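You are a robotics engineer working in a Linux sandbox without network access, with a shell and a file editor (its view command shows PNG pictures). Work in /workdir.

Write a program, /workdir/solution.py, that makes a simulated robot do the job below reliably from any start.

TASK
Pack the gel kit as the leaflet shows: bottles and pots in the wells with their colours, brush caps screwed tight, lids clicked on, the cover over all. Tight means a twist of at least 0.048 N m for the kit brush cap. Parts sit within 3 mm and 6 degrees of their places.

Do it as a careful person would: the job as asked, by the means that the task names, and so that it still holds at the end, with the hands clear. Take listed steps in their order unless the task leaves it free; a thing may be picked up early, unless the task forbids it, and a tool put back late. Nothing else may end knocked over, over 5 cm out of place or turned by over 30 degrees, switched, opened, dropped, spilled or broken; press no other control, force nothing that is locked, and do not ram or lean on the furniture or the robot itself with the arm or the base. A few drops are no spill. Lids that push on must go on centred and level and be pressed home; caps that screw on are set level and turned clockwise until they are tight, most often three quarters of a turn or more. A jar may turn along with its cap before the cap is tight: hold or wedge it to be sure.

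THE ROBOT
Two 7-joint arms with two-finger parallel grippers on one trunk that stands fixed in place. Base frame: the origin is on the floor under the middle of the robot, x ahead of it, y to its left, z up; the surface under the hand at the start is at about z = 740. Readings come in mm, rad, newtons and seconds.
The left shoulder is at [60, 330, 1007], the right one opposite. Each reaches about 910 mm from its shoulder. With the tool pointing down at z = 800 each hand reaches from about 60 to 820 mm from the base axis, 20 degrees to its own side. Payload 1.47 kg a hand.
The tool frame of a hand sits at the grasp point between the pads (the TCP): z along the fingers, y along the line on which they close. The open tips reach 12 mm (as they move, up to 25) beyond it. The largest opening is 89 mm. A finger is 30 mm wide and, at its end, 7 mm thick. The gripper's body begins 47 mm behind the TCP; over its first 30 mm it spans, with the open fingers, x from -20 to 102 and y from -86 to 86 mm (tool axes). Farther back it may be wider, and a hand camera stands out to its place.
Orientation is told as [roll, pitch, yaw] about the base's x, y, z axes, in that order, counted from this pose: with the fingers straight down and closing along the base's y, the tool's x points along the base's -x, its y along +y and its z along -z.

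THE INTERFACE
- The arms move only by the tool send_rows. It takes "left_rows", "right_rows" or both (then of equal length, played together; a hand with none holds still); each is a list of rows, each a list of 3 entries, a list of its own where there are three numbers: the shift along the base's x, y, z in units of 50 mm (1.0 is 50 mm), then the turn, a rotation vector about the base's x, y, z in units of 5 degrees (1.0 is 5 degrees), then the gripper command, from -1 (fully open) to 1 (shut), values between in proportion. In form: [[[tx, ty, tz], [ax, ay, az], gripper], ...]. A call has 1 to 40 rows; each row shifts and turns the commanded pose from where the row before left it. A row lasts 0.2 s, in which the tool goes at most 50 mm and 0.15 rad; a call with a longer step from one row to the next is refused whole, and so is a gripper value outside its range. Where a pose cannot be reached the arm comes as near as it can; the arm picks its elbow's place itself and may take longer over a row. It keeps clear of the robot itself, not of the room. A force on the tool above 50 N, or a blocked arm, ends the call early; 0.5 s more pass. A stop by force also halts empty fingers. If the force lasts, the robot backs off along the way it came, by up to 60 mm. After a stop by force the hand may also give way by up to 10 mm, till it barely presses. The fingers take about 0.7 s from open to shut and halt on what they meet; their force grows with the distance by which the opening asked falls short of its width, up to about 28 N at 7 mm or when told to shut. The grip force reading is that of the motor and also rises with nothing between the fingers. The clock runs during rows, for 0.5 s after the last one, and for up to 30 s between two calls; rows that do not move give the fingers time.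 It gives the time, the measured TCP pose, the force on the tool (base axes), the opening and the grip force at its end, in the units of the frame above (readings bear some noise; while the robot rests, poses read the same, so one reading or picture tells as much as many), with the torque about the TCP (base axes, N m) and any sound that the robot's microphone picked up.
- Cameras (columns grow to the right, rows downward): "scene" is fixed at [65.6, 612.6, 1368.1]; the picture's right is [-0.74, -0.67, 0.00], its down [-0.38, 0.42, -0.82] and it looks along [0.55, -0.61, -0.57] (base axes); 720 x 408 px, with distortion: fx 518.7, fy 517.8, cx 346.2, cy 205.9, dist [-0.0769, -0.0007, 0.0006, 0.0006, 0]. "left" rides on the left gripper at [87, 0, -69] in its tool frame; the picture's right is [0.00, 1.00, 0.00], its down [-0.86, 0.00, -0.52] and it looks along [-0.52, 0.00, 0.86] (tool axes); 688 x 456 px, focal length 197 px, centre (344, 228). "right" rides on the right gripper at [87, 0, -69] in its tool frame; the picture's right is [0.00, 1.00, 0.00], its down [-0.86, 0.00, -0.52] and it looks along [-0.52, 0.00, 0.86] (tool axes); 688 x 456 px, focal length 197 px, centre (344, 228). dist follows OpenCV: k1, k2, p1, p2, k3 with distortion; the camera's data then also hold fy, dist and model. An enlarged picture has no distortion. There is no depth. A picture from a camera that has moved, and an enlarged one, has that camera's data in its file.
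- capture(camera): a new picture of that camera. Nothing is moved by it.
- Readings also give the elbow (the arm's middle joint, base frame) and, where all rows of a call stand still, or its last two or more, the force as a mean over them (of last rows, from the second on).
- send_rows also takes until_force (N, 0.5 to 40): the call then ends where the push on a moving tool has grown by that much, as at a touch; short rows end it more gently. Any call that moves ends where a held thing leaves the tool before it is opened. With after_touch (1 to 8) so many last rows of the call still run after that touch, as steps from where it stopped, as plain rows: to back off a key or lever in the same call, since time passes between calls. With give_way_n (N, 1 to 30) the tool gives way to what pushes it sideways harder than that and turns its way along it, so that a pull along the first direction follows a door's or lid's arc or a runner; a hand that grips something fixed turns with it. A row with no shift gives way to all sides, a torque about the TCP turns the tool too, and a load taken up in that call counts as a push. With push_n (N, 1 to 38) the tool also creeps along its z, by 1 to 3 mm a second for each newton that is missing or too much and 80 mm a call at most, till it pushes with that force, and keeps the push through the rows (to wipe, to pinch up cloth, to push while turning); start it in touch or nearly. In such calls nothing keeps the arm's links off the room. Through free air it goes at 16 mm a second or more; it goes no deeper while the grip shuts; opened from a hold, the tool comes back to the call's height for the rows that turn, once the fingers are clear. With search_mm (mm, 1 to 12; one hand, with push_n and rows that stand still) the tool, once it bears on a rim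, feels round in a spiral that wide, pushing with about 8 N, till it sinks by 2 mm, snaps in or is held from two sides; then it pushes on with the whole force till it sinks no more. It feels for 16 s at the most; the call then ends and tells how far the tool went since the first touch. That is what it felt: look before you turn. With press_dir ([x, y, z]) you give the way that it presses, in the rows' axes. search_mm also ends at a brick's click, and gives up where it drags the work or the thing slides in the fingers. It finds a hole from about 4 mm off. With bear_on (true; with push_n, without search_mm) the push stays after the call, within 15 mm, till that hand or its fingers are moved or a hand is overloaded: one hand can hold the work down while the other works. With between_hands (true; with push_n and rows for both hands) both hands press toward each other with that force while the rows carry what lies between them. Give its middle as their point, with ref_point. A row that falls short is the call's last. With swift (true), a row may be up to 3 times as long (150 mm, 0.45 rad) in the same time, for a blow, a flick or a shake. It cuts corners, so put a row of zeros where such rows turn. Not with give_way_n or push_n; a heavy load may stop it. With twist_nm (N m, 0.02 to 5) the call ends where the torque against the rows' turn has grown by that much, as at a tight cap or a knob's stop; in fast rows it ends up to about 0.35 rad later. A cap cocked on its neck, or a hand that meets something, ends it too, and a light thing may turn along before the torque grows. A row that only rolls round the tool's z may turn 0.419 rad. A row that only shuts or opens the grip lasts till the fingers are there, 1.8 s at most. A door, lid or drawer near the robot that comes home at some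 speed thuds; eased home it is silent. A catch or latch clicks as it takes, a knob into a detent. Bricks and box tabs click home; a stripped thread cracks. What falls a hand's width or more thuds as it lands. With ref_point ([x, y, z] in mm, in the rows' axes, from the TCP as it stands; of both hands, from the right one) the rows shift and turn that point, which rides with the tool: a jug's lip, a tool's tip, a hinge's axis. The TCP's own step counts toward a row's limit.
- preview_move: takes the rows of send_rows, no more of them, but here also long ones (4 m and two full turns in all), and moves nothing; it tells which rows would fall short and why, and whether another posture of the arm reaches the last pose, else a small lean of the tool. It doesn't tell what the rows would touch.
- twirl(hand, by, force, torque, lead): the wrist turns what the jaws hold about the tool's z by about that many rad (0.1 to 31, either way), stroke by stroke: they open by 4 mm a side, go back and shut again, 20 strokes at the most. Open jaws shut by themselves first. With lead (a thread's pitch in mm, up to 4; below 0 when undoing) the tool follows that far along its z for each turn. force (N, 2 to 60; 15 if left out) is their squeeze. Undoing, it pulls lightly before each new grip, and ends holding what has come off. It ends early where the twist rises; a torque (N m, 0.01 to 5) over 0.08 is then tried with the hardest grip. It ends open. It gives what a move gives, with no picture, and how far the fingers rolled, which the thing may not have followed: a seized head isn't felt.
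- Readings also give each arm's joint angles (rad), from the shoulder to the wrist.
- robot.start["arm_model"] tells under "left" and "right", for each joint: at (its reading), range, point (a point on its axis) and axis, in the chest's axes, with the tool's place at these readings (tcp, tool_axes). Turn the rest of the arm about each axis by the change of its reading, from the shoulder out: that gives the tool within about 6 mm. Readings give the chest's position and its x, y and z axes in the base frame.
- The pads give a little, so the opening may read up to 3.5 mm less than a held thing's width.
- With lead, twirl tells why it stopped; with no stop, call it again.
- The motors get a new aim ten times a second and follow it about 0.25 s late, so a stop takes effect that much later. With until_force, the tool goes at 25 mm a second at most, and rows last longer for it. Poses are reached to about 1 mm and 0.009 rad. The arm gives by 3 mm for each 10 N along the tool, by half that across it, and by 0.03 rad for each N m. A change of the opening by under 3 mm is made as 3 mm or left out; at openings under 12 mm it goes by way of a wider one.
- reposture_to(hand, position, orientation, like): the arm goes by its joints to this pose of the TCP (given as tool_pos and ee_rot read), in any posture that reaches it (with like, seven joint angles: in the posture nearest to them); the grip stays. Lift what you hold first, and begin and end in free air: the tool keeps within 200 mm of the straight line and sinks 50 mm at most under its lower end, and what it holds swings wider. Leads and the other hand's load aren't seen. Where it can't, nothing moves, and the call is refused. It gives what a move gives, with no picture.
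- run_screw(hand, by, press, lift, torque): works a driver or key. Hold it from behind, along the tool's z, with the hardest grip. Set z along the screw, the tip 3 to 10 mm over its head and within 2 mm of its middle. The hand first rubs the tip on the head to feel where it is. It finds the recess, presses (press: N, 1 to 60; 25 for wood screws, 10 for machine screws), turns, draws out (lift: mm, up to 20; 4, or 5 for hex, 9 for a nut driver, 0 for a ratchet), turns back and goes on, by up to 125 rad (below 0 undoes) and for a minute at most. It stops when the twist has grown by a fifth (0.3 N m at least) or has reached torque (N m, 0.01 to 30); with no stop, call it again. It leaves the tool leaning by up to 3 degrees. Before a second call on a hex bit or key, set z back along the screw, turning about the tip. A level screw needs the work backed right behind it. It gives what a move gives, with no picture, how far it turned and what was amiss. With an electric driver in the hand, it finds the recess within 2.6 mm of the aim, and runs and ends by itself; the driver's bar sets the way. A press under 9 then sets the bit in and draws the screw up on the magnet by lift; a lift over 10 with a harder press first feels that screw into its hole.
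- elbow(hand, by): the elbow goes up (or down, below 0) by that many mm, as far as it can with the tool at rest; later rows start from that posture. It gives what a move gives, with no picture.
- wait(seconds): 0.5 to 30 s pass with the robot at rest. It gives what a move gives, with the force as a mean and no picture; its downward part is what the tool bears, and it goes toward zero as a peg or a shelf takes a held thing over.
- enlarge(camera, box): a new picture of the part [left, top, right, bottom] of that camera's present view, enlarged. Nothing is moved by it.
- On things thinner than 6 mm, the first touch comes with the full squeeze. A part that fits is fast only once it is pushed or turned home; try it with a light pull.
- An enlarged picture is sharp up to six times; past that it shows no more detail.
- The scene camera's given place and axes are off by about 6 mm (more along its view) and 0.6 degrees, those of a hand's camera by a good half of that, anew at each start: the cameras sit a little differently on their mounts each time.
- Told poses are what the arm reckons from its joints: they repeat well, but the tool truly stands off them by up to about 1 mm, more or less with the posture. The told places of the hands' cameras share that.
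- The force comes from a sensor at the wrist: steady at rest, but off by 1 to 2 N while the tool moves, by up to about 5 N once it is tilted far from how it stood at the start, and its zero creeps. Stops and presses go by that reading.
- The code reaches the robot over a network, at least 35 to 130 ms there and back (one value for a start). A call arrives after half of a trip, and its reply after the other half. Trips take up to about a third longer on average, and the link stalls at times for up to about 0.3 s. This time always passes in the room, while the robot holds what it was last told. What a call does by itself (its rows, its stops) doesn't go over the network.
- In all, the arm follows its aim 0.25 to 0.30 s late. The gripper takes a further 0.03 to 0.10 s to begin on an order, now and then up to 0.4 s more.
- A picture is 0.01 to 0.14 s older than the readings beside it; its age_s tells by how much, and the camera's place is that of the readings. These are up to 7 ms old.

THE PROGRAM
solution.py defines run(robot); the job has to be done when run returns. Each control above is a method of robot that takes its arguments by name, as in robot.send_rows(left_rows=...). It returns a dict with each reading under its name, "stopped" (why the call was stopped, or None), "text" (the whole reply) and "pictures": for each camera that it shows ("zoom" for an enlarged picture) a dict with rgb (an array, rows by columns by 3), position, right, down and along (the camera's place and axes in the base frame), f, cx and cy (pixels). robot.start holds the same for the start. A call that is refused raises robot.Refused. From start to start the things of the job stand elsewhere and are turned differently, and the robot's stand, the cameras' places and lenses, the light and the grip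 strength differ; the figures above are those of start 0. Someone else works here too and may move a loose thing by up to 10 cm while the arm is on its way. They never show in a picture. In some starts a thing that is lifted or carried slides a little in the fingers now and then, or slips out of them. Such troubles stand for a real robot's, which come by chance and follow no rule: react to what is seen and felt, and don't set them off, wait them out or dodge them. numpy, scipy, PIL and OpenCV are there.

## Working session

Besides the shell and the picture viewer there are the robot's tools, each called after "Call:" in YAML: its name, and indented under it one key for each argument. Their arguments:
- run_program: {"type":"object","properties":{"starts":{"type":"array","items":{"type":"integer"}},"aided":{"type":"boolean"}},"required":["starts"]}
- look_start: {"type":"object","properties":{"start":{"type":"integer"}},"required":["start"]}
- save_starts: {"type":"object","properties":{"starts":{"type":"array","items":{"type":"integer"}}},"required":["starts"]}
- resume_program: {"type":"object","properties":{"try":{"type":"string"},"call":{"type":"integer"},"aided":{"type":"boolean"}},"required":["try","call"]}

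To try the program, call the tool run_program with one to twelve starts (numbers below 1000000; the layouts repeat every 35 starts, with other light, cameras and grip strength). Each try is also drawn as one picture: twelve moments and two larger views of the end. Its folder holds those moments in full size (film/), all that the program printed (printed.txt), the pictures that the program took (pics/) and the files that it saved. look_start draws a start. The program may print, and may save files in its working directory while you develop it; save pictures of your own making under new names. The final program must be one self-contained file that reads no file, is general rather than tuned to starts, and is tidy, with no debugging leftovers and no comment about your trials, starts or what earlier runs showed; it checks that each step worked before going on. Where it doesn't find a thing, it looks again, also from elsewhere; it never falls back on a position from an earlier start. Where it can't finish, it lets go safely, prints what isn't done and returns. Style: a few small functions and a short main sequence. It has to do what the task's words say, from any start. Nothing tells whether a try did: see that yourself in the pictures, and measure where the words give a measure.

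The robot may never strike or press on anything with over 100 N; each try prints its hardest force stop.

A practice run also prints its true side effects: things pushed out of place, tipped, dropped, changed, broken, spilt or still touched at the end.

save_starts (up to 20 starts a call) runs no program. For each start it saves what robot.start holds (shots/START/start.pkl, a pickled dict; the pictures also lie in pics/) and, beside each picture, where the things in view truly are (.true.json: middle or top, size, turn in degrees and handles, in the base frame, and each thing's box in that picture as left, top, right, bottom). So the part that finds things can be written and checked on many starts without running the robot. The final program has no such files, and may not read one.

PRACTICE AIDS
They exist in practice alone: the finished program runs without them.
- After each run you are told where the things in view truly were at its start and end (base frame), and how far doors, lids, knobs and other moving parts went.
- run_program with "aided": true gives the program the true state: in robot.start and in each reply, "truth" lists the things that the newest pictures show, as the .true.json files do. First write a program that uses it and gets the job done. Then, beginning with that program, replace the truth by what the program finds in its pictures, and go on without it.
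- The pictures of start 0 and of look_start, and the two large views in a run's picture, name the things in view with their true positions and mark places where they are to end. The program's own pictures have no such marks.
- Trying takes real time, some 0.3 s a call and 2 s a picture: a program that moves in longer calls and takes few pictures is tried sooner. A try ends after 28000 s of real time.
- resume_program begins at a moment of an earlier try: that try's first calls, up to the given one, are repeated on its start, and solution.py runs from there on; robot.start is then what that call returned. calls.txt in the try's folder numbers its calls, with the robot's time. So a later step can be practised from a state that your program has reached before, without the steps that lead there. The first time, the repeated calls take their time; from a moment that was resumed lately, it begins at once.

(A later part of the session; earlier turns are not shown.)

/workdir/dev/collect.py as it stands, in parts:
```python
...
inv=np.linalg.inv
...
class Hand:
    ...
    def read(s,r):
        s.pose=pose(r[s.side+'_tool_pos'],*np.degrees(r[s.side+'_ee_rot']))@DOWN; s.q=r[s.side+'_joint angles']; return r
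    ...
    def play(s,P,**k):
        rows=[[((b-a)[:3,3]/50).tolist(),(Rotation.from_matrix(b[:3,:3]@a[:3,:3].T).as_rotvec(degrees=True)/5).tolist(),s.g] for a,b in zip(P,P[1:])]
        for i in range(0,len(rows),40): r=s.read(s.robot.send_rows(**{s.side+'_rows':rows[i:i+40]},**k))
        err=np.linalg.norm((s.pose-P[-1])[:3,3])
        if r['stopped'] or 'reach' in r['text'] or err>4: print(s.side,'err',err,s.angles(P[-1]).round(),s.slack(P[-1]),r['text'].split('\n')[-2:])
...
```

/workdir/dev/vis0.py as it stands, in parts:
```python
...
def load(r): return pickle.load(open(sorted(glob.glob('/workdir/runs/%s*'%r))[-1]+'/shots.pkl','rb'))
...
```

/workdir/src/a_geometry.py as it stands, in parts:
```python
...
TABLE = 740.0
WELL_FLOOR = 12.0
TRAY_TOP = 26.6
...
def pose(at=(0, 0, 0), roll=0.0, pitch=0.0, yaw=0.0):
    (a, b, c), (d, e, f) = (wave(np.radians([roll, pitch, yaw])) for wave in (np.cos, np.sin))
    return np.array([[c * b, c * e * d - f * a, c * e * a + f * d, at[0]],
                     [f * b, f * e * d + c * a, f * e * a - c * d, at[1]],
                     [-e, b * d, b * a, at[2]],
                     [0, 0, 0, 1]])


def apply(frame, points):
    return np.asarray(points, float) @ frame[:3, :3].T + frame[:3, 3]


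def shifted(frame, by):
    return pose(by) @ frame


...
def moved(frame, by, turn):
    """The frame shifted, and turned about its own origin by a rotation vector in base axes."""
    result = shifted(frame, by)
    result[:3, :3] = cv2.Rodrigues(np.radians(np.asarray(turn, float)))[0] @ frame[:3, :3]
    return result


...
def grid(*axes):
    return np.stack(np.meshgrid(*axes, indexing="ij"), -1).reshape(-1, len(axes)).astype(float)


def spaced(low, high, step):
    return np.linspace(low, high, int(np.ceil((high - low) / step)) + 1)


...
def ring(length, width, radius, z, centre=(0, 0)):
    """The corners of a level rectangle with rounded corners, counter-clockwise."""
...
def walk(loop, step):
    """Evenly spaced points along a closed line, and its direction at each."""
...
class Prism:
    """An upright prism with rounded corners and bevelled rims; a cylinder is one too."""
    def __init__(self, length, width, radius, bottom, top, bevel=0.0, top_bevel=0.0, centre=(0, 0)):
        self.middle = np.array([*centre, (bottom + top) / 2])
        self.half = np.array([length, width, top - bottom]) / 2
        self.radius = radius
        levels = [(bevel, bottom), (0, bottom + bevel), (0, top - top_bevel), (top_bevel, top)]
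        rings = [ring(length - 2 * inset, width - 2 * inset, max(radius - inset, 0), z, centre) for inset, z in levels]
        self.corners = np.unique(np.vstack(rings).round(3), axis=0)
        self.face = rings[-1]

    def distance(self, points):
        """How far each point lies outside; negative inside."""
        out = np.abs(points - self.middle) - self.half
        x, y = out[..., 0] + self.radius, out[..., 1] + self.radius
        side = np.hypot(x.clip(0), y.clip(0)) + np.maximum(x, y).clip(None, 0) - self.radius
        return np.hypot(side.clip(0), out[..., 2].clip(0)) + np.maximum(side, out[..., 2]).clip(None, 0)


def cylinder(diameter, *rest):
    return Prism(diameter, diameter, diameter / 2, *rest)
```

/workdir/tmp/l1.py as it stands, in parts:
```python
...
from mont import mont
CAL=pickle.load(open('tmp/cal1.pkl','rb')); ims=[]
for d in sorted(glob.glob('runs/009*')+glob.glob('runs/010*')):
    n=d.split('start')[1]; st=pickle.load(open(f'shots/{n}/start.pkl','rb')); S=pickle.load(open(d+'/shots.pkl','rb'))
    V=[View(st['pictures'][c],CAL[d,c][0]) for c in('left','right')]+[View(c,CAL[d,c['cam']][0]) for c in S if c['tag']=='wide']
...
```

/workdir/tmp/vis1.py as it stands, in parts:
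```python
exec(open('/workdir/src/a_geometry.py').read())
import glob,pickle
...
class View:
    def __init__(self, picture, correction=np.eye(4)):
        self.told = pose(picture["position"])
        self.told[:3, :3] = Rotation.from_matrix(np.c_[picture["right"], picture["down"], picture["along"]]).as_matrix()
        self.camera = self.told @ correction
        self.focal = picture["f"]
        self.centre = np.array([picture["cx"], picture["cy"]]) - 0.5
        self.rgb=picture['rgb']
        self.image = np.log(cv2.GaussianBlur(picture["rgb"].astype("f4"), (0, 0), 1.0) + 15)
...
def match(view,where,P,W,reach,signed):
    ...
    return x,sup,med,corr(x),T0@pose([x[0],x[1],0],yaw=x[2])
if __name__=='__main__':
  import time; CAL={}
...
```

View /workdir/tmp/a.png

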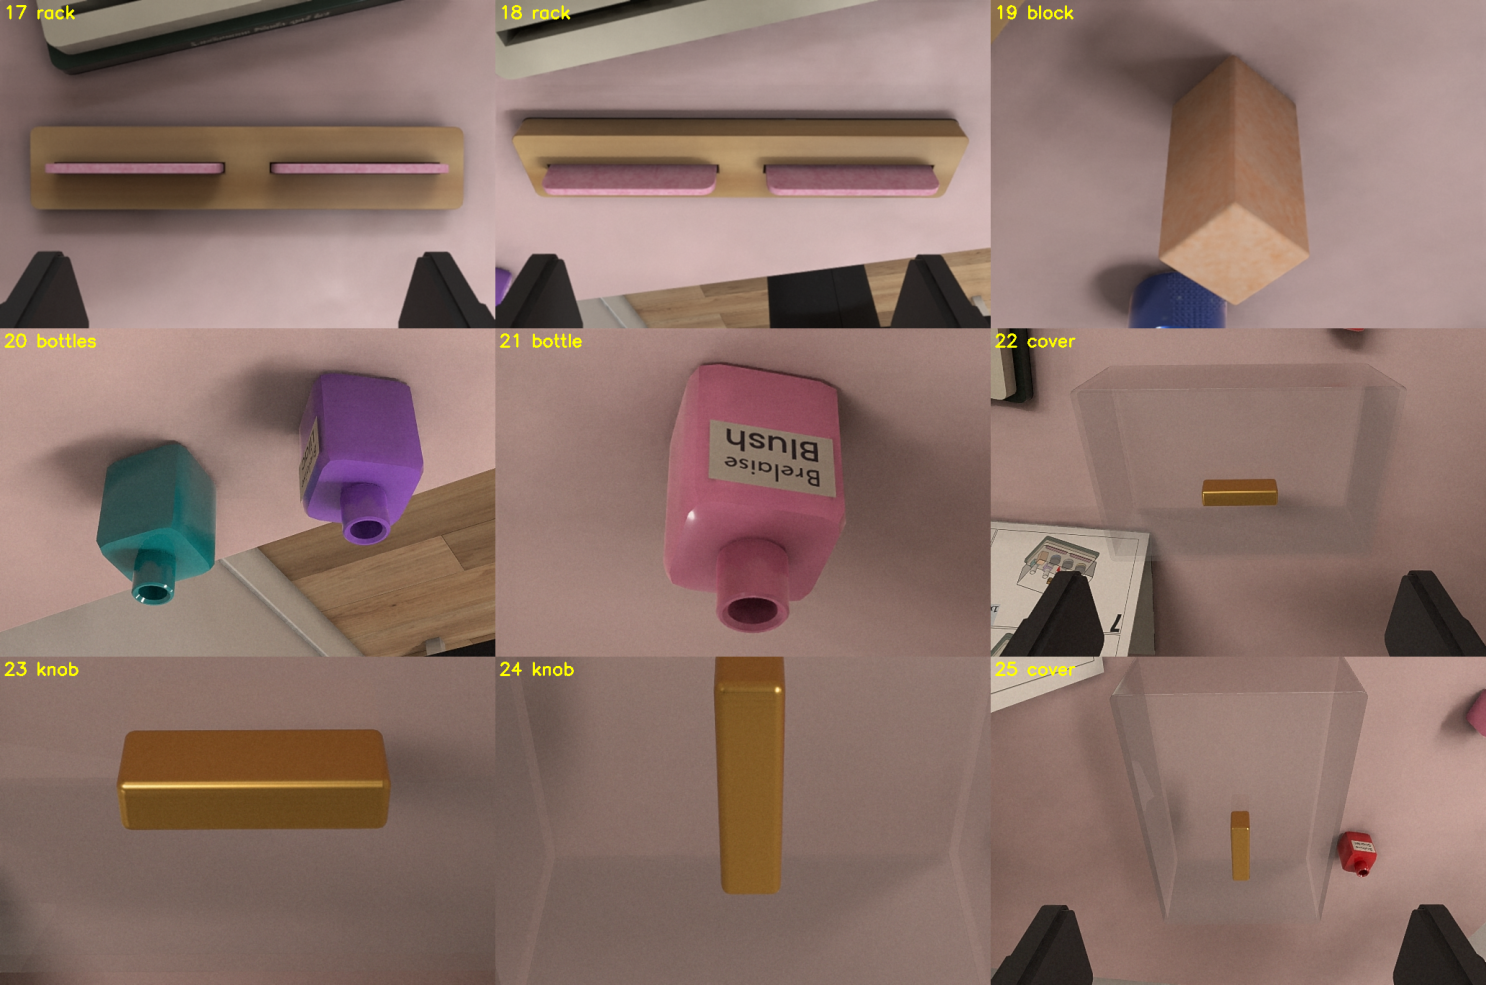

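```bash
cd /workdir; python - <<'E'
s=open('src/a_geometry.py').read()
s=s.replace('''        self.face = rings[-1]
''','''        self.wall, self.face = rings[1], rings[3]
''')
s=s.replace('''

def cylinder(''','''
    def blocks(self, points, eye):
        """Whether the box around the prism stands between each point and the eye."""
        ways = eye - points + 1e-9
        near, far = ((self.middle + side * self.half - points) / ways for side in (-1, 1))
        return np.minimum(near, far).max(1).clip(0.005) < np.maximum(near, far).min(1).clip(None, 1)

    def skin(self):
        """Points spread over the surface."""
        step = max(4.0, norm(self.half) / 14)
        low, high = self.middle - self.half, self.middle + self.half
        rim = walk(self.wall, step)[0]
        sides = [np.c_[rim[:, :2], np.full(len(rim), z)] for z in spaced(low[2], high[2], step)]
        ends = grid(spaced(low[0], high[0], step), spaced(low[1], high[1], step), [low[2], high[2]])
        return np.vstack(sides + [ends[self.distance(ends) < 0.1]])


def cylinder(''')
open('src/a_geometry.py','w').write(s)
E
cat > src/b_kit.py <<'E'


# ---------------------------------------------------------------- the kit

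@dataclass(eq=False)
class Grip:
    """Where the pads may hold a part, in the part's own frame."""
    axis: np.ndarray
    width: float
    middle: tuple
    half: tuple
    cost: float = 0.0
    floor: float = 0.0


@dataclass(eq=False)
class Kind:
    """A shape, the ways it can rest (each with the span of yaw that looks different), its symmetries and grips."""
    pieces: list
    stances: list
    twins: list = field(default_factory=list)
    grips: list = field(default_factory=list)
    unseen: list = field(default_factory=list)

    def __post_init__(self):
        self.skin = np.vstack([piece.skin() for piece in self.pieces + self.unseen])
        self.size = norm(self.pieces[0].half)


@dataclass(eq=False)
class Thing:
    name: str
    kind: Kind
    colour: str
    pose: np.ndarray = None
    seat: "Seat" = None
    label_votes: np.ndarray = field(default_factory=lambda: np.zeros(4))

    @property
    def middle(self):
        return apply(self.pose, self.kind.pieces[0].middle)


@dataclass(eq=False)
class Seat:
    """A place in the tray's frame; a part sinks by the depth to get there, and may stop short by the play."""
    name: str
    kind: Kind
    colour: str
    pose: np.ndarray
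    depth: float = TRAY_TOP - WELL_FLOOR
    play: float = 5.0


def turns(count):
    return [pose(yaw=360 * step / count) for step in range(count)]


def grips(count, *spec, **options):
    return [Grip(turn[:3, 1], *spec, **options) for turn in turns(count)]


def lying(height):
    return pose((0, 0, height), pitch=90)


def inverted(height):
    return pose((0, 0, height), pitch=180)


UPRIGHT = pose()
BOTTLE = Kind([Prism(26, 26, 4.5, 0, 29, 0.6, 2), cylinder(11.2, 29, 40)],
              [(UPRIGHT, 90), (lying(13), 360)], turns(1), grips(4, 26, (0, 0, 14), (6, 6, 12)))
CAP = Kind([cylinder(17.1, 0, 34, 0, 0.8), cylinder(4.4, -14, 0), cylinder(4.8, -25, -14, 1.2)],
           [(lying(8.6), 360), (inverted(34), 0)], turns(24), grips(24, 17.1, (0, 0, 19), (2, 2, 13)))
POT = Kind([cylinder(31.8, 0, 24, 1, 1), cylinder(27.8, 24, 30, 0, 1)],
           [(UPRIGHT, 0), (lying(15.9), 360), (inverted(30), 0)], turns(24), grips(24, 31.8, (0, 0, 12), (2, 2, 11)))
LID = Kind([cylinder(34, 0, 11, 0, 1)],
           [(UPRIGHT, 0), (inverted(11), 0), (lying(17), 180)], turns(24), grips(24, 34, (0, 0, 5), (2, 2, 5)))
BLOCK = Kind([Prism(24, 24, 1, -27.3, 27.3)], [(pose((0, 0, 27.3)), 90), (lying(12), 180)],
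             [turn @ flip for turn in turns(4) for flip in (UPRIGHT, inverted(0))], grips(4, 24, (0, 0, 0), (6, 6, 25)))
BOARD = Kind([Prism(80, 26, 5.5, -2, 2)], [(pose((0, 0, 17), roll=90), 180), (pose((0, 0, 2)), 180)],
             [turn @ flip for turn in turns(2) for flip in (UPRIGHT, inverted(0))],
             [Grip(np.array([0, 0, side]), 4, (0, 0, 0), (9, 12, 0)) for side in (1, -1)])
COVER = Kind([Prism(50, 12, 2, 76, 92, 0, 1)], [(UPRIGHT, 180)], turns(2),
             grips(2, 12, (0, 0, 84), (12, 0, 7), floor=76), [Prism(204, 134, 0, 0, 76)])
RACK = Kind([Prism(212, 40, 3, 0, 12)], [(UPRIGHT, 180)])
REST = Kind([Prism(170, 44, 3, 0, 32)], [(UPRIGHT, 180)])
LEAFLET = Kind([Prism(297, 420, 0, -2, 0, centre=(148.5, 0))], [(pose((0, 0, 2), pitch=-60), 360)],
               unseen=[Prism(170, 420, 0, -130, -2, centre=(85, 0))])
TRAY = Kind([Prism(126, 196, 5, WELL_FLOOR, TRAY_TOP)], [(UPRIGHT, 360)], unseen=[Prism(140, 210, 5, 0, WELL_FLOOR)])

BOTTLE_WELLS = {"red": (40, 72), "pink": (40, 24), "purple": (40, -24), "teal": (40, -72)}
POT_WELLS = {"gold": (-6, 72), "silver": (-6, 24), "blue": (-6, -24)}
BLOCK_WELL = (-6, -72)
SLOTS = {"left": (-48, 47), "right": (-48, -47)}
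HOLES = ([ring(27.3, 27.3, 0, TRAY_TOP, at) for at in BOTTLE_WELLS.values()]
         + [ring(33.2, 33.2, 16.6, TRAY_TOP, at) for at in POT_WELLS.values()]
         + [ring(25.4, 25.4, 0, TRAY_TOP, BLOCK_WELL)] + [ring(5.3, 81.4, 0, TRAY_TOP, at) for at in SLOTS.values()])
TRAY_EDGES = [np.vstack(part) for part in zip(*(walk(loop, 4) for loop in HOLES + [TRAY.pieces[0].face[::-1]]))]

BOTTLE_SEATS = [Seat(f"{colour} bottle", BOTTLE, colour, pose((*at, WELL_FLOOR))) for colour, at in BOTTLE_WELLS.items()]
CAP_SEATS = [Seat(f"cap on the {colour} bottle", CAP, "white", pose((*at, 46.5)), 31, 8)
             for colour, at in BOTTLE_WELLS.items()]
POT_SEATS = [Seat(f"{colour} pot", POT, colour, pose((*at, WELL_FLOOR))) for colour, at in POT_WELLS.items()]
LID_SEATS = [Seat(f"lid on the {colour} pot", LID, "black", pose((*at, 36.5)), 6, 3.5) for colour, at in POT_WELLS.items()]
TOOL_SEATS = [Seat(f"{side} emery board", BOARD, "rose", pose((*at, WELL_FLOOR + 13), roll=90, yaw=90))
              for side, at in SLOTS.items()] + [Seat("buffing block", BLOCK, "peach", pose((*BLOCK_WELL, WELL_FLOOR + 27.3)))]
COVER_SEATS = [Seat("cover", COVER, "gold", pose((0, 0, WELL_FLOOR), yaw=90))]
SEATS = BOTTLE_SEATS + CAP_SEATS + POT_SEATS + LID_SEATS + TOOL_SEATS + COVER_SEATS

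# Each colour is a stretch of (log red/green, log blue/green), counted from the tray's top, and a tolerance.
COLOURS = {
    "red": ((0.8, 0.12), (2.2, 0.2), 0.16), "pink": ((0.42, 0.26), (0.66, 0.37), 0.07),
    "purple": ((0.29, 0.54), (0.52, 1.05), 0.12), "teal": ((-0.4, 0.12), (-1.9, 0.14), 0.12),
    "blue": ((-0.2, 0.57), (-0.7, 0.86), 0.15), "gold": ((0.2, -0.45), (0.21, -1.1), 0.12),
    "peach": ((0.15, -0.06), (0.28, -0.13), 0.045), "wood": ((0.16, -0.22), (0.24, -0.31), 0.06),
    "rose": ((0.24, 0.2), (0.33, 0.19), 0.05), "paper": ((-0.04, 0.06), (0.02, 0.05), 0.05),
    "silver": ((-0.07, 0.15), (0.01, 0.13), 0.045), "white": ((-0.05, 0.09), (0.02, 0.08), 0.045),
    "black": ((-0.06, 0.14), (0.02, 0.12), 0.055),
}
BRIGHTNESS = {"black": (-9, -0.45), "silver": (-0.8, 9), "white": (-0.5, 9), "paper": (-0.6, 9)}
E
cat > src/c_vision.py <<'E'


# ---------------------------------------------------------------- pictures

class View:
    """One picture, the camera that took it, and the solids that may hide things in it."""

    def __init__(self, picture, mount_error=np.eye(4), white=(0, 0), solids=()):
        axes = np.c_[picture["right"], picture["down"], picture["along"]]
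        self.told = pose(picture["position"])
        self.told[:3, :3] = Rotation.from_matrix(axes).as_matrix()
        self.camera = self.told @ mount_error
        self.eye = self.camera[:3, 3]
        self.focal, self.centre = picture["f"], np.array([picture["cx"], picture["cy"]]) - 0.5
        self.image = cv2.GaussianBlur(picture["rgb"].astype("f4"), (0, 0), 1.0)
        self.white, self.solids, self.maps = white, list(solids), {}

    def pixels(self, points):
        local = apply(inv(self.camera), points)
        return local[..., :2] / local[..., 2:].clip(1) * self.focal + self.centre

    def point_at(self, pixel, z):
        ray = self.camera[:3, :3] @ np.append((pixel - self.centre) / self.focal, 1)
        return self.eye + ray * (z - self.eye[2]) / min(ray[2], -0.05)

    def scale(self, point):
        """Pixels per mm at that point."""
        return self.focal / max(apply(inv(self.camera), point)[2], 20)

    def shows(self, points, solids=()):
        pixels = self.pixels(points)
        seen = ((pixels > 3) & (pixels < np.array(self.image.shape[1::-1]) - 4)).all(1)
        for frame, prism in self.solids + list(solids) if seen.any() else ():
            back = inv(frame)
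            seen &= ~prism.blocks(apply(back, points), apply(back, self.eye))
        return seen

    def tint(self):
        """Per pixel: log red/green, log blue/green and log brightness against the picture's usual one."""
        if "tint" not in self.maps:
            red, green, blue = np.log(self.image + 4).transpose(2, 0, 1)
            light = (red + green + blue) / 3
            self.maps["tint"] = red - green, blue - green, light - np.percentile(light[::4, ::4], 60)
        return self.maps["tint"]

    def likeness(self, colour):
        """Per pixel, from 0 to 1, how well it has that colour."""
        if colour not in self.maps:
            start, end, tolerance = COLOURS[colour]
            red, blue, light = self.tint()
            red, blue = red - float(self.white[0] + start[0]), blue - float(self.white[1] + start[1])
            x, y = end[0] - start[0], end[1] - start[1]
            along = ((red * x + blue * y) / (x * x + y * y)).clip(0, 1)
            darkest, lightest = BRIGHTNESS.get(colour, (-9, 9))
            miss = np.hypot(red - along * x, blue - along * y) / tolerance + abs(light - light.clip(darkest, lightest)) * 5
            self.maps[colour] = 1 / (1 + miss ** 4)
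        return self.maps[colour]

    def edges(self, level):
        """Per pixel of the picture shrunk by 2 ** level and for eight directions, from 0 to 1, how clear an edge it is."""
        if level not in self.maps:
            small = cv2.resize(self.image, None, fx=0.5 ** level, fy=0.5 ** level, interpolation=cv2.INTER_AREA)
            small = np.log(cv2.GaussianBlur(small, (0, 0), 0.6) + 25)
            small += 1.5 * (small - small.mean(2, keepdims=True))
            right, down = (cv2.Sobel(small, -1, x, 1 - x, scale=1 / 8) for x in (1, 0))
            across = np.stack([norm(right * float(np.cos(a)) + down * float(np.sin(a)), axis=2)
                               for a in np.arange(8) * np.pi / 8], -1)
            across = (across - np.roll(across, 4, 2)).clip(0)
            across = (across - cv2.GaussianBlur(across, (0, 0), 3)).clip(0)
            self.maps[level] = cv2.GaussianBlur(np.tanh(across / 0.02), (0, 0), 0.7).astype("f2")
        return self.maps[level]


def sample(image, pixels):
    pixels = np.atleast_2d(pixels).astype("f4").reshape(len(pixels), -1, 2)
    return cv2.remap(image, pixels, None, cv2.INTER_LINEAR, borderMode=cv2.BORDER_REPLICATE)


def solids_of(things):
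    return [(thing.pose, piece) for thing in things for piece in thing.kind.pieces]


def outline(view, kind, where):
    """Points, in the thing's own frame, on the edges that the view should show, and the edges' directions."""
    if kind is TRAY:
        return TRAY_EDGES
    found = []
    for piece in kind.pieces:
        hull = cv2.convexHull(view.pixels(apply(where, piece.corners)).astype("f4"), returnPoints=False)
        points, ways = walk(piece.corners[hull[:, 0]], kind.size / 11)
        eye = apply(inv(where), view.eye)
        for other in kind.pieces:
            if other is not piece:
                free = ~other.blocks(points, eye)
                points, ways = points[free], ways[free]
        found.append((points, ways))
    return [np.vstack(part) for part in zip(*found)]


def normals(view, where, points, ways):
    along = view.pixels(apply(where, points + 0.1 * ways)) - view.pixels(apply(where, points))
    return along[:, ::-1] * [-1, 1] / (norm(along, axis=1, keepdims=True) + 1e-9)


def search(views, thing, guesses, reach, step, solids=()):
    """Slides each guessed pose over level ground. Gives the best match of outline and colour: (score, pose)."""
    kind, best = thing.kind, (0.0, guesses[0])
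    offsets = grid(*[np.arange(-(reach // step), reach // step + 1) * step] * 2, [0])
    body = kind.pieces[0]
    for guess in guesses:
        total, weight = np.zeros(len(offsets)), 0.4
        for view in views:
            points, ways = outline(view, kind, guess)
            seen = view.shows(apply(guess, points), solids)
            if seen.mean() < 0.4:
                continue
            points, ways = points[seen], ways[seen]
            normal = normals(view, guess, points, ways)
            direction = np.rint(np.arctan2(normal[:, 1], normal[:, 0]) * 8 / np.pi).astype(int) % 8
            level = int(np.clip(np.rint(np.log2(step * view.scale(guess[:3, 3]) / 1.7)), 0, 4))
            edges = view.edges(level)
            at = ((view.pixels(apply(guess, points) + offsets[:, None]) + 0.5) / 2 ** level).astype(int)
            at = at.clip(0, np.array(edges.shape[1::-1]) - 1)
            edge = edges[at[..., 1], at[..., 0], direction].mean(1, dtype="f4")
            rim = points[body.distance(points) < 0.1][::2] - body.middle
            inner, outer = (sample(view.likeness(thing.colour), view.pixels(
                apply(guess, body.middle + np.vstack([rim * share for share in shares] + [[0, 0, 0]])) + offsets[:, None]
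            )).mean(1) for shares in ((0.4, 0.8), (1.35,)))
            total += seen.mean() * edge * (0.25 + 0.75 * (inner * 1.3).clip(0, 1)) * (1 - 0.5 * outer)
            weight += seen.mean()
        if total.max() / weight > best[0]:
            best = total.max() / weight, shifted(guess, offsets[total.argmax()])
    return best


def match_edges(view, kind, where, reach, solids):
    """The outline's points that have an edge nearby, that edge's pixels and normals, and how many were looked for."""
    points, ways = outline(view, kind, where)
    seen = view.shows(apply(where, points), solids)
    points, ways = points[seen], ways[seen]
    if not len(points):
        return points, points[:, :2], points[:, :2], 0
    pixels, normal = view.pixels(apply(where, points)), normals(view, where, points, ways)
    steps = np.arange(-reach - 1.5, reach + 1.6, 0.5)
    lines = pixels[:, None] + steps[:, None] * normal[:, None]
    profile = sum(sample(view.image, lines + side * normal[:, None, ::-1] * [1, -1]) for side in (-2, 0, 2)) / 3
    slope = profile[:, 2:] - profile[:, :-2]
    slope = slope.sum(2).clip(0) / 1.7 if kind is TRAY else norm(slope, axis=2)
    before, here, after, steps = slope[:, :-2], slope[:, 1:-1], slope[:, 2:], steps[2:-2]
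    merit = (here >= after) * (here > before) * (here > 1.5) * np.sqrt(here) * np.exp(-0.5 * (steps / reach) ** 2)
    pick = np.arange(len(points)), merit.argmax(1)
    offset = steps[pick[1]] + 0.25 * (before - after)[pick] / (before - 2 * here + after)[pick].clip(None, -1e-6)
    found = merit[pick] > 0
    return points[found], (pixels + offset[:, None] * normal)[found], normal[found], len(points)


def refine(views, kind, place, spread, reach, solids=()):
    """Fits the parameters of place(view, parameters), a pose, so that the outline lies on the pictures' edges.

    The spread tells how far from zero each is expected, the reach how many pixels off an edge may be.
    Gives the parameters and the share of the outline that found its edge.
    """
    spread, values = np.array(spread, float), np.zeros(len(spread))
    for span in [*np.geomspace(max(reach, 3), 2.5, 3 + int(reach / 5)), 2.5]:
        matches = [match_edges(view, kind, place(view, values), span, solids) for view in views]

        def misses(trial):
            return np.concatenate([((view.pixels(apply(place(view, trial), points)) - hits) * normal).sum(1)
                                   for view, (points, hits, normal, _) in zip(views, matches)])

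        miss = misses(values)
        slopes = np.stack([misses(values + nudge) - miss for nudge in 0.01 * np.eye(len(values))], 1) / 0.01
        change = np.zeros(len(values))
        for _ in range(5):
            weighted = slopes.T * 0.2 / (1 + ((miss + slopes @ change) / (span / 2.5)) ** 2) ** 2
            change = -np.linalg.solve(weighted @ slopes + np.diag(spread ** -2), weighted @ miss + values / spread ** 2)
        values = values + change
    return values, (abs(misses(values)) < 1.5).sum() / max(sum(match[3] for match in matches), 15)


def adjust(views, kind, guess, spread, reach, solids=(), axes=np.eye(3)):
    """Refines a pose by shifts along and turns about the given axes; the reach is in mm. Gives (share, pose)."""
    centre = pose(kind.pieces[0].middle)

    def place(_, values):
        return moved(guess @ centre, axes @ values[:3], axes @ values[3:]) @ inv(centre)

    reach *= max(view.scale(guess[:3, 3]) for view in views)
    values, share = refine(views, kind, place, np.clip(spread, 1e-3, None), reach, solids)
    return share, place(None, values)


def spot_tray(view, step=3):
    """The tray's rough pose, by matching its pattern of wells with the picture seen from above: (score, pose)."""
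    def detail(image):
        return cv2.GaussianBlur(image, (0, 0), 0.7) - cv2.GaussianBlur(image, (0, 0), 4)

    places = grid(np.arange(150, 1000, step), np.arange(-500, 500, step), [TABLE + TRAY_TOP])
    places = places.reshape(len(np.unique(places[:, 0])), -1, 3)
    above = detail(np.log(sample(view.image[..., 1], view.pixels(places)) + 15))
    best, half = (0.0, None), 114 // step
    for yaw in range(-180, 180, 4):
        pattern = np.full((2 * half + 1,) * 2, 0.6, "f4")
        for loop, shade in [(TRAY.unseen[0].face, 0), (TRAY.pieces[0].face, 1)] + [(hole, 0.2) for hole in HOLES]:
            corners = (apply(pose(yaw=yaw), loop)[:, 1::-1] / step + half) * 16
            cv2.fillConvexPoly(pattern, corners.astype("i4"), shade, shift=4)
        _, score, _, (column, row) = cv2.minMaxLoc(cv2.matchTemplate(above, detail(pattern), cv2.TM_CCOEFF_NORMED))
        if score > best[0]:
            best = score, pose((*places[row + half, column + half, :2], TABLE), yaw=yaw)
    return best


def blobs(views, thing, z):
    """Places at that height where the pictures show a patch of the thing's colour, the clearest first."""
    found = []
    for view in views:
        size = np.sort(thing.kind.pieces[0].half)[1:].mean() * view.scale(view.point_at(view.centre, z)) / 4
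        likeness = cv2.resize(view.likeness(thing.colour), None, fx=0.25, fy=0.25, interpolation=cv2.INTER_AREA)
        patch = cv2.GaussianBlur(likeness, (0, 0), 0.6 * size) - 0.7 * cv2.GaussianBlur(likeness, (0, 0), 1.5 * size)
        peaks = (patch == cv2.dilate(patch, np.ones((5, 5)))) & (patch > 0.05)
        found += [(patch[row, column], view.point_at(np.array([column, row]) * 4 + 1.5, z))
                  for row, column in np.argwhere(peaks)]
    places = []
    for _, place in sorted(found, key=lambda blob: -blob[0]):
        if all(norm(place - other) > 0.5 * thing.kind.size for other in places):
            places.append(place)
    return places
E
cat > tmp/d1.py <<'E'
import glob,pickle,time,sys
for f in('a_geometry','b_kit','c_vision'): exec(open(f'/workdir/src/{f}.py').read())
np.set_printoptions(linewidth=200,suppress=True,precision=2)
CAL=pickle.load(open('tmp/cal1.pkl','rb'))
def yawof(T): return np.degrees(np.arctan2(T[1,0],T[0,0]))
def fingers(tool,w=88):
    tip=-29.6+np.sqrt(55**2-(w/2-9)**2)
    return [(tool,Prism(32,22,0,tip-60,tip+1,centre=(0,s*(w/2+10)))) for s in(1,-1)]
def loadrun(d):
    S=pickle.load(open(d+'/shots.pkl','rb')); white={}
    for cam in('left','right'):
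        v=View([c for c in S if c['cam']==cam][1],CAL[d,cam][0]); P=apply(CAL[d,cam][1],grid([-33],spaced(-85,85,5),[TRAY_TOP]))
        white[cam]=[np.median(sample(m,v.pixels(P))) for m in v.tint()[:2]]
    V=[View(c,CAL[d,c['cam']][0],white[c['cam']],fingers(c['tool'])) for c in S if c['tag']=='tile']
    truth={(t['name'],tuple(np.round(t['centre']))):t for c in S for t in c['truth']}
    return S,V,list(truth.values()),white
if __name__=='__main__':
  for d in sorted(glob.glob('runs/009*')+glob.glob('runs/010*'))[int(sys.argv[1]):int(sys.argv[2])]:
    S,V,truth,white=loadrun(d); TR=CAL[d,'right'][1]; t0=time.time()
    W=[View(c,CAL[d,c['cam']][0],white[c['cam']],fingers(c['tool'])) for c in S if c['tag']=='wide']
    lf=Thing('leaflet',LEAFLET,'paper')
    s,T=search(W+V,lf,[TR@pose((220,0,0),yaw=a)@LEAFLET.stances[0][0] for a in range(-15,16,3)],140,10); sh,lf.pose=adjust(W+V,LEAFLET,T,[20,20,0,0,0,3],12)
    print(d,'leaflet %.2f %.2f'%(s,sh),(inv(TR)@lf.pose)[:2,3],yawof(lf.pose).round(1),'%.1f'%(time.time()-t0))
    solids=solids_of([lf,Thing('tray',TRAY,'',TR)])
    for kind,col in dict.fromkeys([(s.kind,s.colour) for s in SEATS]+[(RACK,'wood'),(REST,'wood')]):
        th=Thing('',kind,col); st,span=kind.stances[0]; mid=apply(st,kind.pieces[0].middle); t0=time.time(); res=[]
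        B=blobs(V,th,TABLE+mid[2]); B=[b for b in B if TRAY.unseen[0].distance(apply(inv(TR),b)*[1,1,0])>0 and any(v.shows(b[None],solids[:1])[0] for v in V)]
        for b in B[:12]:
            near=[v for v in V if v.shows(b[None],solids[:1])[0]]
            G=[pose(b,yaw=a)@pose(-mid)@st for a in np.arange(0,max(span,1),np.clip(300/kind.size,5,15))]
            step=max(2.5,kind.size/20)
            s,T=search(near,th,G,5*step,step,solids); sh,T=adjust(near,kind,T,[3,3,0,0,0,8],3,solids); s2=search(near,th,[T],1,1,solids)[0]
            c=apply(T,kind.pieces[0].middle); tt=min(truth,key=lambda t:norm((c-t['centre'])[:2])); e=norm((c-tt['centre'])[:2])
            if all(norm(c-r[2])>5 for r in res): res.append((s2,'%.2f/%.2f/%d:%s'%(s2,sh,len(near),tt['name'].replace('kit ','')[:6]+'%.0f'%e if e<20 else '-'),c))
        print('  %-6s %2d %.1fs'%(col,len(B),time.time()-t0),*[r[1] for r in sorted(res,key=lambda r:-r[0])[:7]])
E
python tmp/d1.py 0 3
```

```text
runs/009_start10 leaflet 0.50 0.73 [222.   -80.32] -0.9 0.3
  red     1 0.5s 0.60/0.78/3:red bo1
  pink    1 0.2s 0.50/0.88/1:pink b2
  purple  1 0.1s 0.59/0.88/3:purple1
  teal    2 0.1s 0.48/0.72/3:teal b1 0.00/0.59/1:-
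  white  106 1.4s 0.58/0.99/1:brush 13 0.56/0.84/3:brush 12 0.56/0.97/1:brush 13 0.56/0.98/1:brush 13 0.19/0.60/1:- 0.14/0.54/1:- 0.09/0.29/1:-
  gold    9 0.2s 0.54/0.70/3:gold g1 0.09/0.49/3:- 0.08/0.45/2:- 0.08/0.48/3:- 0.07/0.32/2:- 0.07/0.41/3:- 0.07/0.34/3:-
  silver 57 0.3s 0.40/0.68/2:- 0.37/0.66/4:silver1 0.32/0.65/1:- 0.21/0.48/2:- 0.15/0.56/3:- 0.15/0.46/3:- 0.12/0.43/1:-
  blue    1 0.0s 0.63/0.80/2:blue g0
  black  36 0.2s 0.73/0.97/2:pot li1 0.63/0.75/2:- 0.62/0.83/2:- 0.28/0.66/1:- 0.22/0.51/2:- 0.19/0.65/4:silver4 0.17/0.45/3:-
  rose    3 0.3s 0.29/0.58/3:mini e1 0.26/0.57/2:mini e2 0.04/0.38/1:pink b14
  peach  28 0.5s 0.53/0.75/4:buffin1 0.24/0.84/1:- 0.14/0.61/1:- 0.13/0.33/2:- 0.12/0.47/2:- 0.11/0.49/3:- 0.10/0.54/1:-
  gold   10 0.6s 0.62/0.97/1:clear 1 0.16/0.62/2:- 0.16/0.75/2:- 0.15/0.46/2:- 0.15/0.62/1:- 0.14/0.61/3:- 0.14/0.59/3:-
  wood    6 0.6s 0.32/0.59/1:- 0.23/0.65/2:- 0.16/0.38/3:- 0.14/0.48/3:mini e13 0.10/0.49/2:- 0.06/0.55/1:-
  wood    6 0.5s 0.29/0.37/3:- 0.26/0.65/1:- 0.15/0.50/3:mini e16 0.13/0.58/2:- 0.11/0.54/2:- 0.09/0.45/1:-
runs/009_start17 leaflet 0.48 0.64 [205.98  -6.13] 1.7 0.3
  red     1 0.3s 0.51/0.71/2:red bo1
  pink    2 0.7s 0.52/0.80/4:pink b2 0.03/0.42/1:-
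  purple  1 0.2s 0.46/0.44/2:purple1
  teal    3 0.1s 0.44/0.69/2:teal b1 0.00/0.00/1:-
  white  137 1.2s 0.61/1.00/1:brush 14 0.54/0.97/1:brush 12 0.49/0.71/3:brush 11 0.44/0.71/3:brush 12 0.31/0.78/2:- 0.28/0.62/1:- 0.23/0.65/1:-
  gold   14 0.2s 0.51/0.73/3:gold g2 0.15/0.38/1:clear 15 0.09/0.42/3:- 0.08/0.49/1:- 0.08/0.31/4:- 0.08/0.38/3:- 0.08/0.40/3:-
  silver 61 0.2s 0.48/0.99/1:silver2 0.22/0.37/1:- 0.14/0.40/4:- 0.11/0.46/2:pot li2 0.09/0.24/2:- 0.06/0.10/1:- 0.06/0.11/2:-
  blue    2 0.0s 0.64/0.77/2:blue g2 0.01/0.03/1:-
  black  47 0.2s 0.69/0.81/4:- 0.67/1.00/1:- 0.60/0.71/2:pot li1 0.19/0.38/1:- 0.19/0.34/1:- 0.10/0.27/1:- 0.10/0.18/1:-
  rose    3 0.4s 0.50/0.93/2:mini e10 0.48/0.95/3:mini e2 0.05/0.46/4:-
  peach  31 0.5s 0.51/0.81/3:buffin2 0.34/0.76/1:- 0.11/0.47/1:- 0.10/0.50/1:- 0.05/0.25/3:- 0.05/0.26/2:- 0.04/0.32/3:-
  gold   12 0.7s 0.65/1.00/1:clear 2 0.15/0.63/2:- 0.14/0.85/1:- 0.13/0.39/2:gold g16 0.12/0.50/2:- 0.11/0.66/2:- 0.11/0.55/3:-
  wood    3 0.5s 0.26/0.53/3:- 0.21/0.39/2:- 0.20/0.33/3:-
  wood    2 0.3s 0.26/0.49/3:- 0.22/0.49/3:-
runs/009_start31 leaflet 0.41 0.72 [199.22 -26.59] 2.3 0.2
  red     1 0.2s 0.37/0.65/1:red bo2
  pink    2 0.2s 0.45/0.85/1:pink b1 0.03/0.25/1:-
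  purple  1 0.4s 0.49/0.78/2:purple1
  teal    2 0.1s 0.48/0.72/3:teal b2 0.00/0.54/1:-
  white  68 1.2s 0.57/0.99/1:brush 13 0.55/0.92/1:brush 11 0.43/0.71/3:brush 16 0.32/0.52/3:brush 12 0.06/0.53/1:- 0.04/0.33/1:- 0.03/0.38/1:-
  gold   12 0.5s 0.52/0.70/3:gold g0 0.12/0.28/1:clear 14 0.10/0.50/3:- 0.09/0.26/2:- 0.08/0.38/1:- 0.08/0.43/3:- 0.08/0.35/3:-
  silver 24 0.2s 0.35/0.63/2:silver0 0.21/0.51/2:- 0.13/0.45/4:- 0.13/0.65/1:- 0.12/0.50/3:brush 17 0.11/0.74/2:- 0.11/0.62/1:brush 12
  blue    3 0.0s 0.56/0.81/1:blue g1 0.01/0.10/1:- 0.01/0.04/1:-
  black  28 0.2s 0.67/1.00/1:- 0.65/0.76/3:pot li1 0.65/0.72/4:- 0.24/0.67/2:silver6 0.22/0.55/1:- 0.18/0.44/3:- 0.14/0.35/2:-
  rose    3 0.3s 0.47/0.69/2:mini e3 0.42/0.58/3:mini e0 0.05/0.44/1:pink b11
  peach  35 0.6s 0.61/0.72/3:buffin1 0.24/0.56/1:- 0.15/0.30/2:- 0.13/0.39/2:- 0.13/0.45/3:- 0.11/0.40/1:- 0.10/0.41/3:-
  gold   12 0.8s 0.66/1.00/1:clear 0 0.16/0.80/2:- 0.16/0.85/1:- 0.15/0.64/2:- 0.13/0.45/2:- 0.10/0.66/2:- 0.10/0.64/2:mini e3
  wood    7 0.7s 0.59/0.76/3:- 0.27/0.57/2:- 0.21/0.58/1:- 0.18/0.37/3:- 0.15/0.47/1:- 0.06/0.47/1:- 0.03/0.27/2:-
  wood    9 0.6s 0.71/0.95/2:- 0.45/0.69/1:- 0.29/0.61/3:- 0.29/0.53/2:- 0.19/0.55/1:- 0.14/0.50/1:- 0.11/0.40/1:-
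```

```bash
cd /workdir; ls; ls src tmp dev; cat src/a_geometry.py
```

```text
dev
pics
runs
shots
solution.py
src
start0
tmp
dev:
collect.py
e1.py
e2.py
e3.py
lib0.py
mont.py
mshots.py
vis0.py

src:
a_geometry.py
b_kit.py
c_vision.py

tmp:
a.png
b.png
c1.py
c2.py
cal0.pkl
cal1.pkl
d1.py
g1.py
g2.py
l1.py
l2.py
lay.py
lay2.py
m0.png
m1.png
o0.png
o1.png
o2.png
ortho.py
s1.py
s2.py
s3.py
t1.py
t2.py
t3.py
t4.py
t5.py
t6.py
tf.py
tray0.pkl
vis1.py
"""Packs the gel kit with two arms, using the hand cameras and the wrist force sensors.

Lengths are in mm and angles in degrees. A pose is a 4 x 4 matrix in the base frame.
"""
import itertools
from dataclasses import dataclass, field

import cv2
import numpy as np
from numpy.linalg import inv, norm
from scipy.spatial.transform import Rotation

TABLE = 740.0
WELL_FLOOR = 12.0
TRAY_TOP = 26.6


class Setback(Exception):
    """A step did not work out and has to be planned anew."""


# ---------------------------------------------------------------- poses

def pose(at=(0, 0, 0), roll=0.0, pitch=0.0, yaw=0.0):
    (a, b, c), (d, e, f) = (wave(np.radians([roll, pitch, yaw])) for wave in (np.cos, np.sin))
    return np.array([[c * b, c * e * d - f * a, c * e * a + f * d, at[0]],
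                     [f * b, f * e * d + c * a, f * e * a - c * d, at[1]],
                     [-e, b * d, b * a, at[2]],
                     [0, 0, 0, 1]])


def apply(frame, points):
    return np.asarray(points, float) @ frame[:3, :3].T + frame[:3, 3]


def shifted(frame, by):
    return pose(by) @ frame


def raised(frame, by):
    return shifted(frame, (0, 0, by))


def moved(frame, by, turn):
    """The frame shifted, and turned about its own origin by a rotation vector in base axes."""
    result = shifted(frame, by)
    result[:3, :3] = cv2.Rodrigues(np.radians(np.asarray(turn, float)))[0] @ frame[:3, :3]
    return result


def difference(start, end):
    """The shift and the rotation vector that lead from one pose to another."""
    turn = Rotation.from_matrix(end[:3, :3] @ start[:3, :3].T).as_rotvec(degrees=True)
    return end[:3, 3] - start[:3, 3], turn


def grid(*axes):
    return np.stack(np.meshgrid(*axes, indexing="ij"), -1).reshape(-1, len(axes)).astype(float)


def spaced(low, high, step):
    return np.linspace(low, high, int(np.ceil((high - low) / step)) + 1)


# ---------------------------------------------------------------- shapes

def ring(length, width, radius, z, centre=(0, 0)):
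    """The corners of a level rectangle with rounded corners, counter-clockwise."""
    steps = 9 if radius > 6 else 4
    angle = np.radians(grid([0, 90, 180, 270], np.linspace(0, 90, steps)))
    quarter = np.sign([np.cos(angle[:, 0] + 0.8), np.sin(angle[:, 0] + 0.8)]).T
    flat = quarter * [length / 2 - radius, width / 2 - radius] + centre
    flat += radius * np.c_[np.cos(angle.sum(1)), np.sin(angle.sum(1))]
    return np.c_[flat, np.full(len(flat), z)]


def walk(loop, step):
    """Evenly spaced points along a closed line, and its direction at each."""
    legs = np.roll(loop, -1, 0) - loop
    lengths = norm(legs, axis=1)
    ends = np.cumsum(lengths)
    marks = np.arange(step / 2, ends[-1], step)
    leg = np.searchsorted(ends, marks)
    ways = legs[leg] / lengths[leg, None]
    return loop[leg] + ways * (marks - ends[leg] + lengths[leg])[:, None], ways


class Prism:
    """An upright prism with rounded corners and bevelled rims; a cylinder is one too."""

    def __init__(self, length, width, radius, bottom, top, bevel=0.0, top_bevel=0.0, centre=(0, 0)):
        self.middle = np.array([*centre, (bottom + top) / 2])
        self.half = np.array([length, width, top - bottom]) / 2
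        self.radius = radius
        levels = [(bevel, bottom), (0, bottom + bevel), (0, top - top_bevel), (top_bevel, top)]
        rings = [ring(length - 2 * inset, width - 2 * inset, max(radius - inset, 0), z, centre) for inset, z in levels]
        self.corners = np.unique(np.vstack(rings).round(3), axis=0)
        self.wall, self.face = rings[1], rings[3]

    def distance(self, points):
        """How far each point lies outside; negative inside."""
        out = np.abs(points - self.middle) - self.half
        x, y = out[..., 0] + self.radius, out[..., 1] + self.radius
        side = np.hypot(x.clip(0), y.clip(0)) + np.maximum(x, y).clip(None, 0) - self.radius
        return np.hypot(side.clip(0), out[..., 2].clip(0)) + np.maximum(side, out[..., 2]).clip(None, 0)

    def blocks(self, points, eye):
        """Whether the box around the prism stands between each point and the eye."""
        ways = eye - points + 1e-9
        near, far = ((self.middle + side * self.half - points) / ways for side in (-1, 1))
        return np.minimum(near, far).max(1).clip(0.005) < np.maximum(near, far).min(1).clip(None, 1)

    def skin(self):
        """Points spread over the surface."""
        step = max(4.0, norm(self.half) / 14)
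        low, high = self.middle - self.half, self.middle + self.half
        rim = walk(self.wall, step)[0]
        sides = [np.c_[rim[:, :2], np.full(len(rim), z)] for z in spaced(low[2], high[2], step)]
        ends = grid(spaced(low[0], high[0], step), spaced(low[1], high[1], step), [low[2], high[2]])
        return np.vstack(sides + [ends[self.distance(ends) < 0.1]])


def cylinder(diameter, *rest):
    return Prism(diameter, diameter, diameter / 2, *rest)
```

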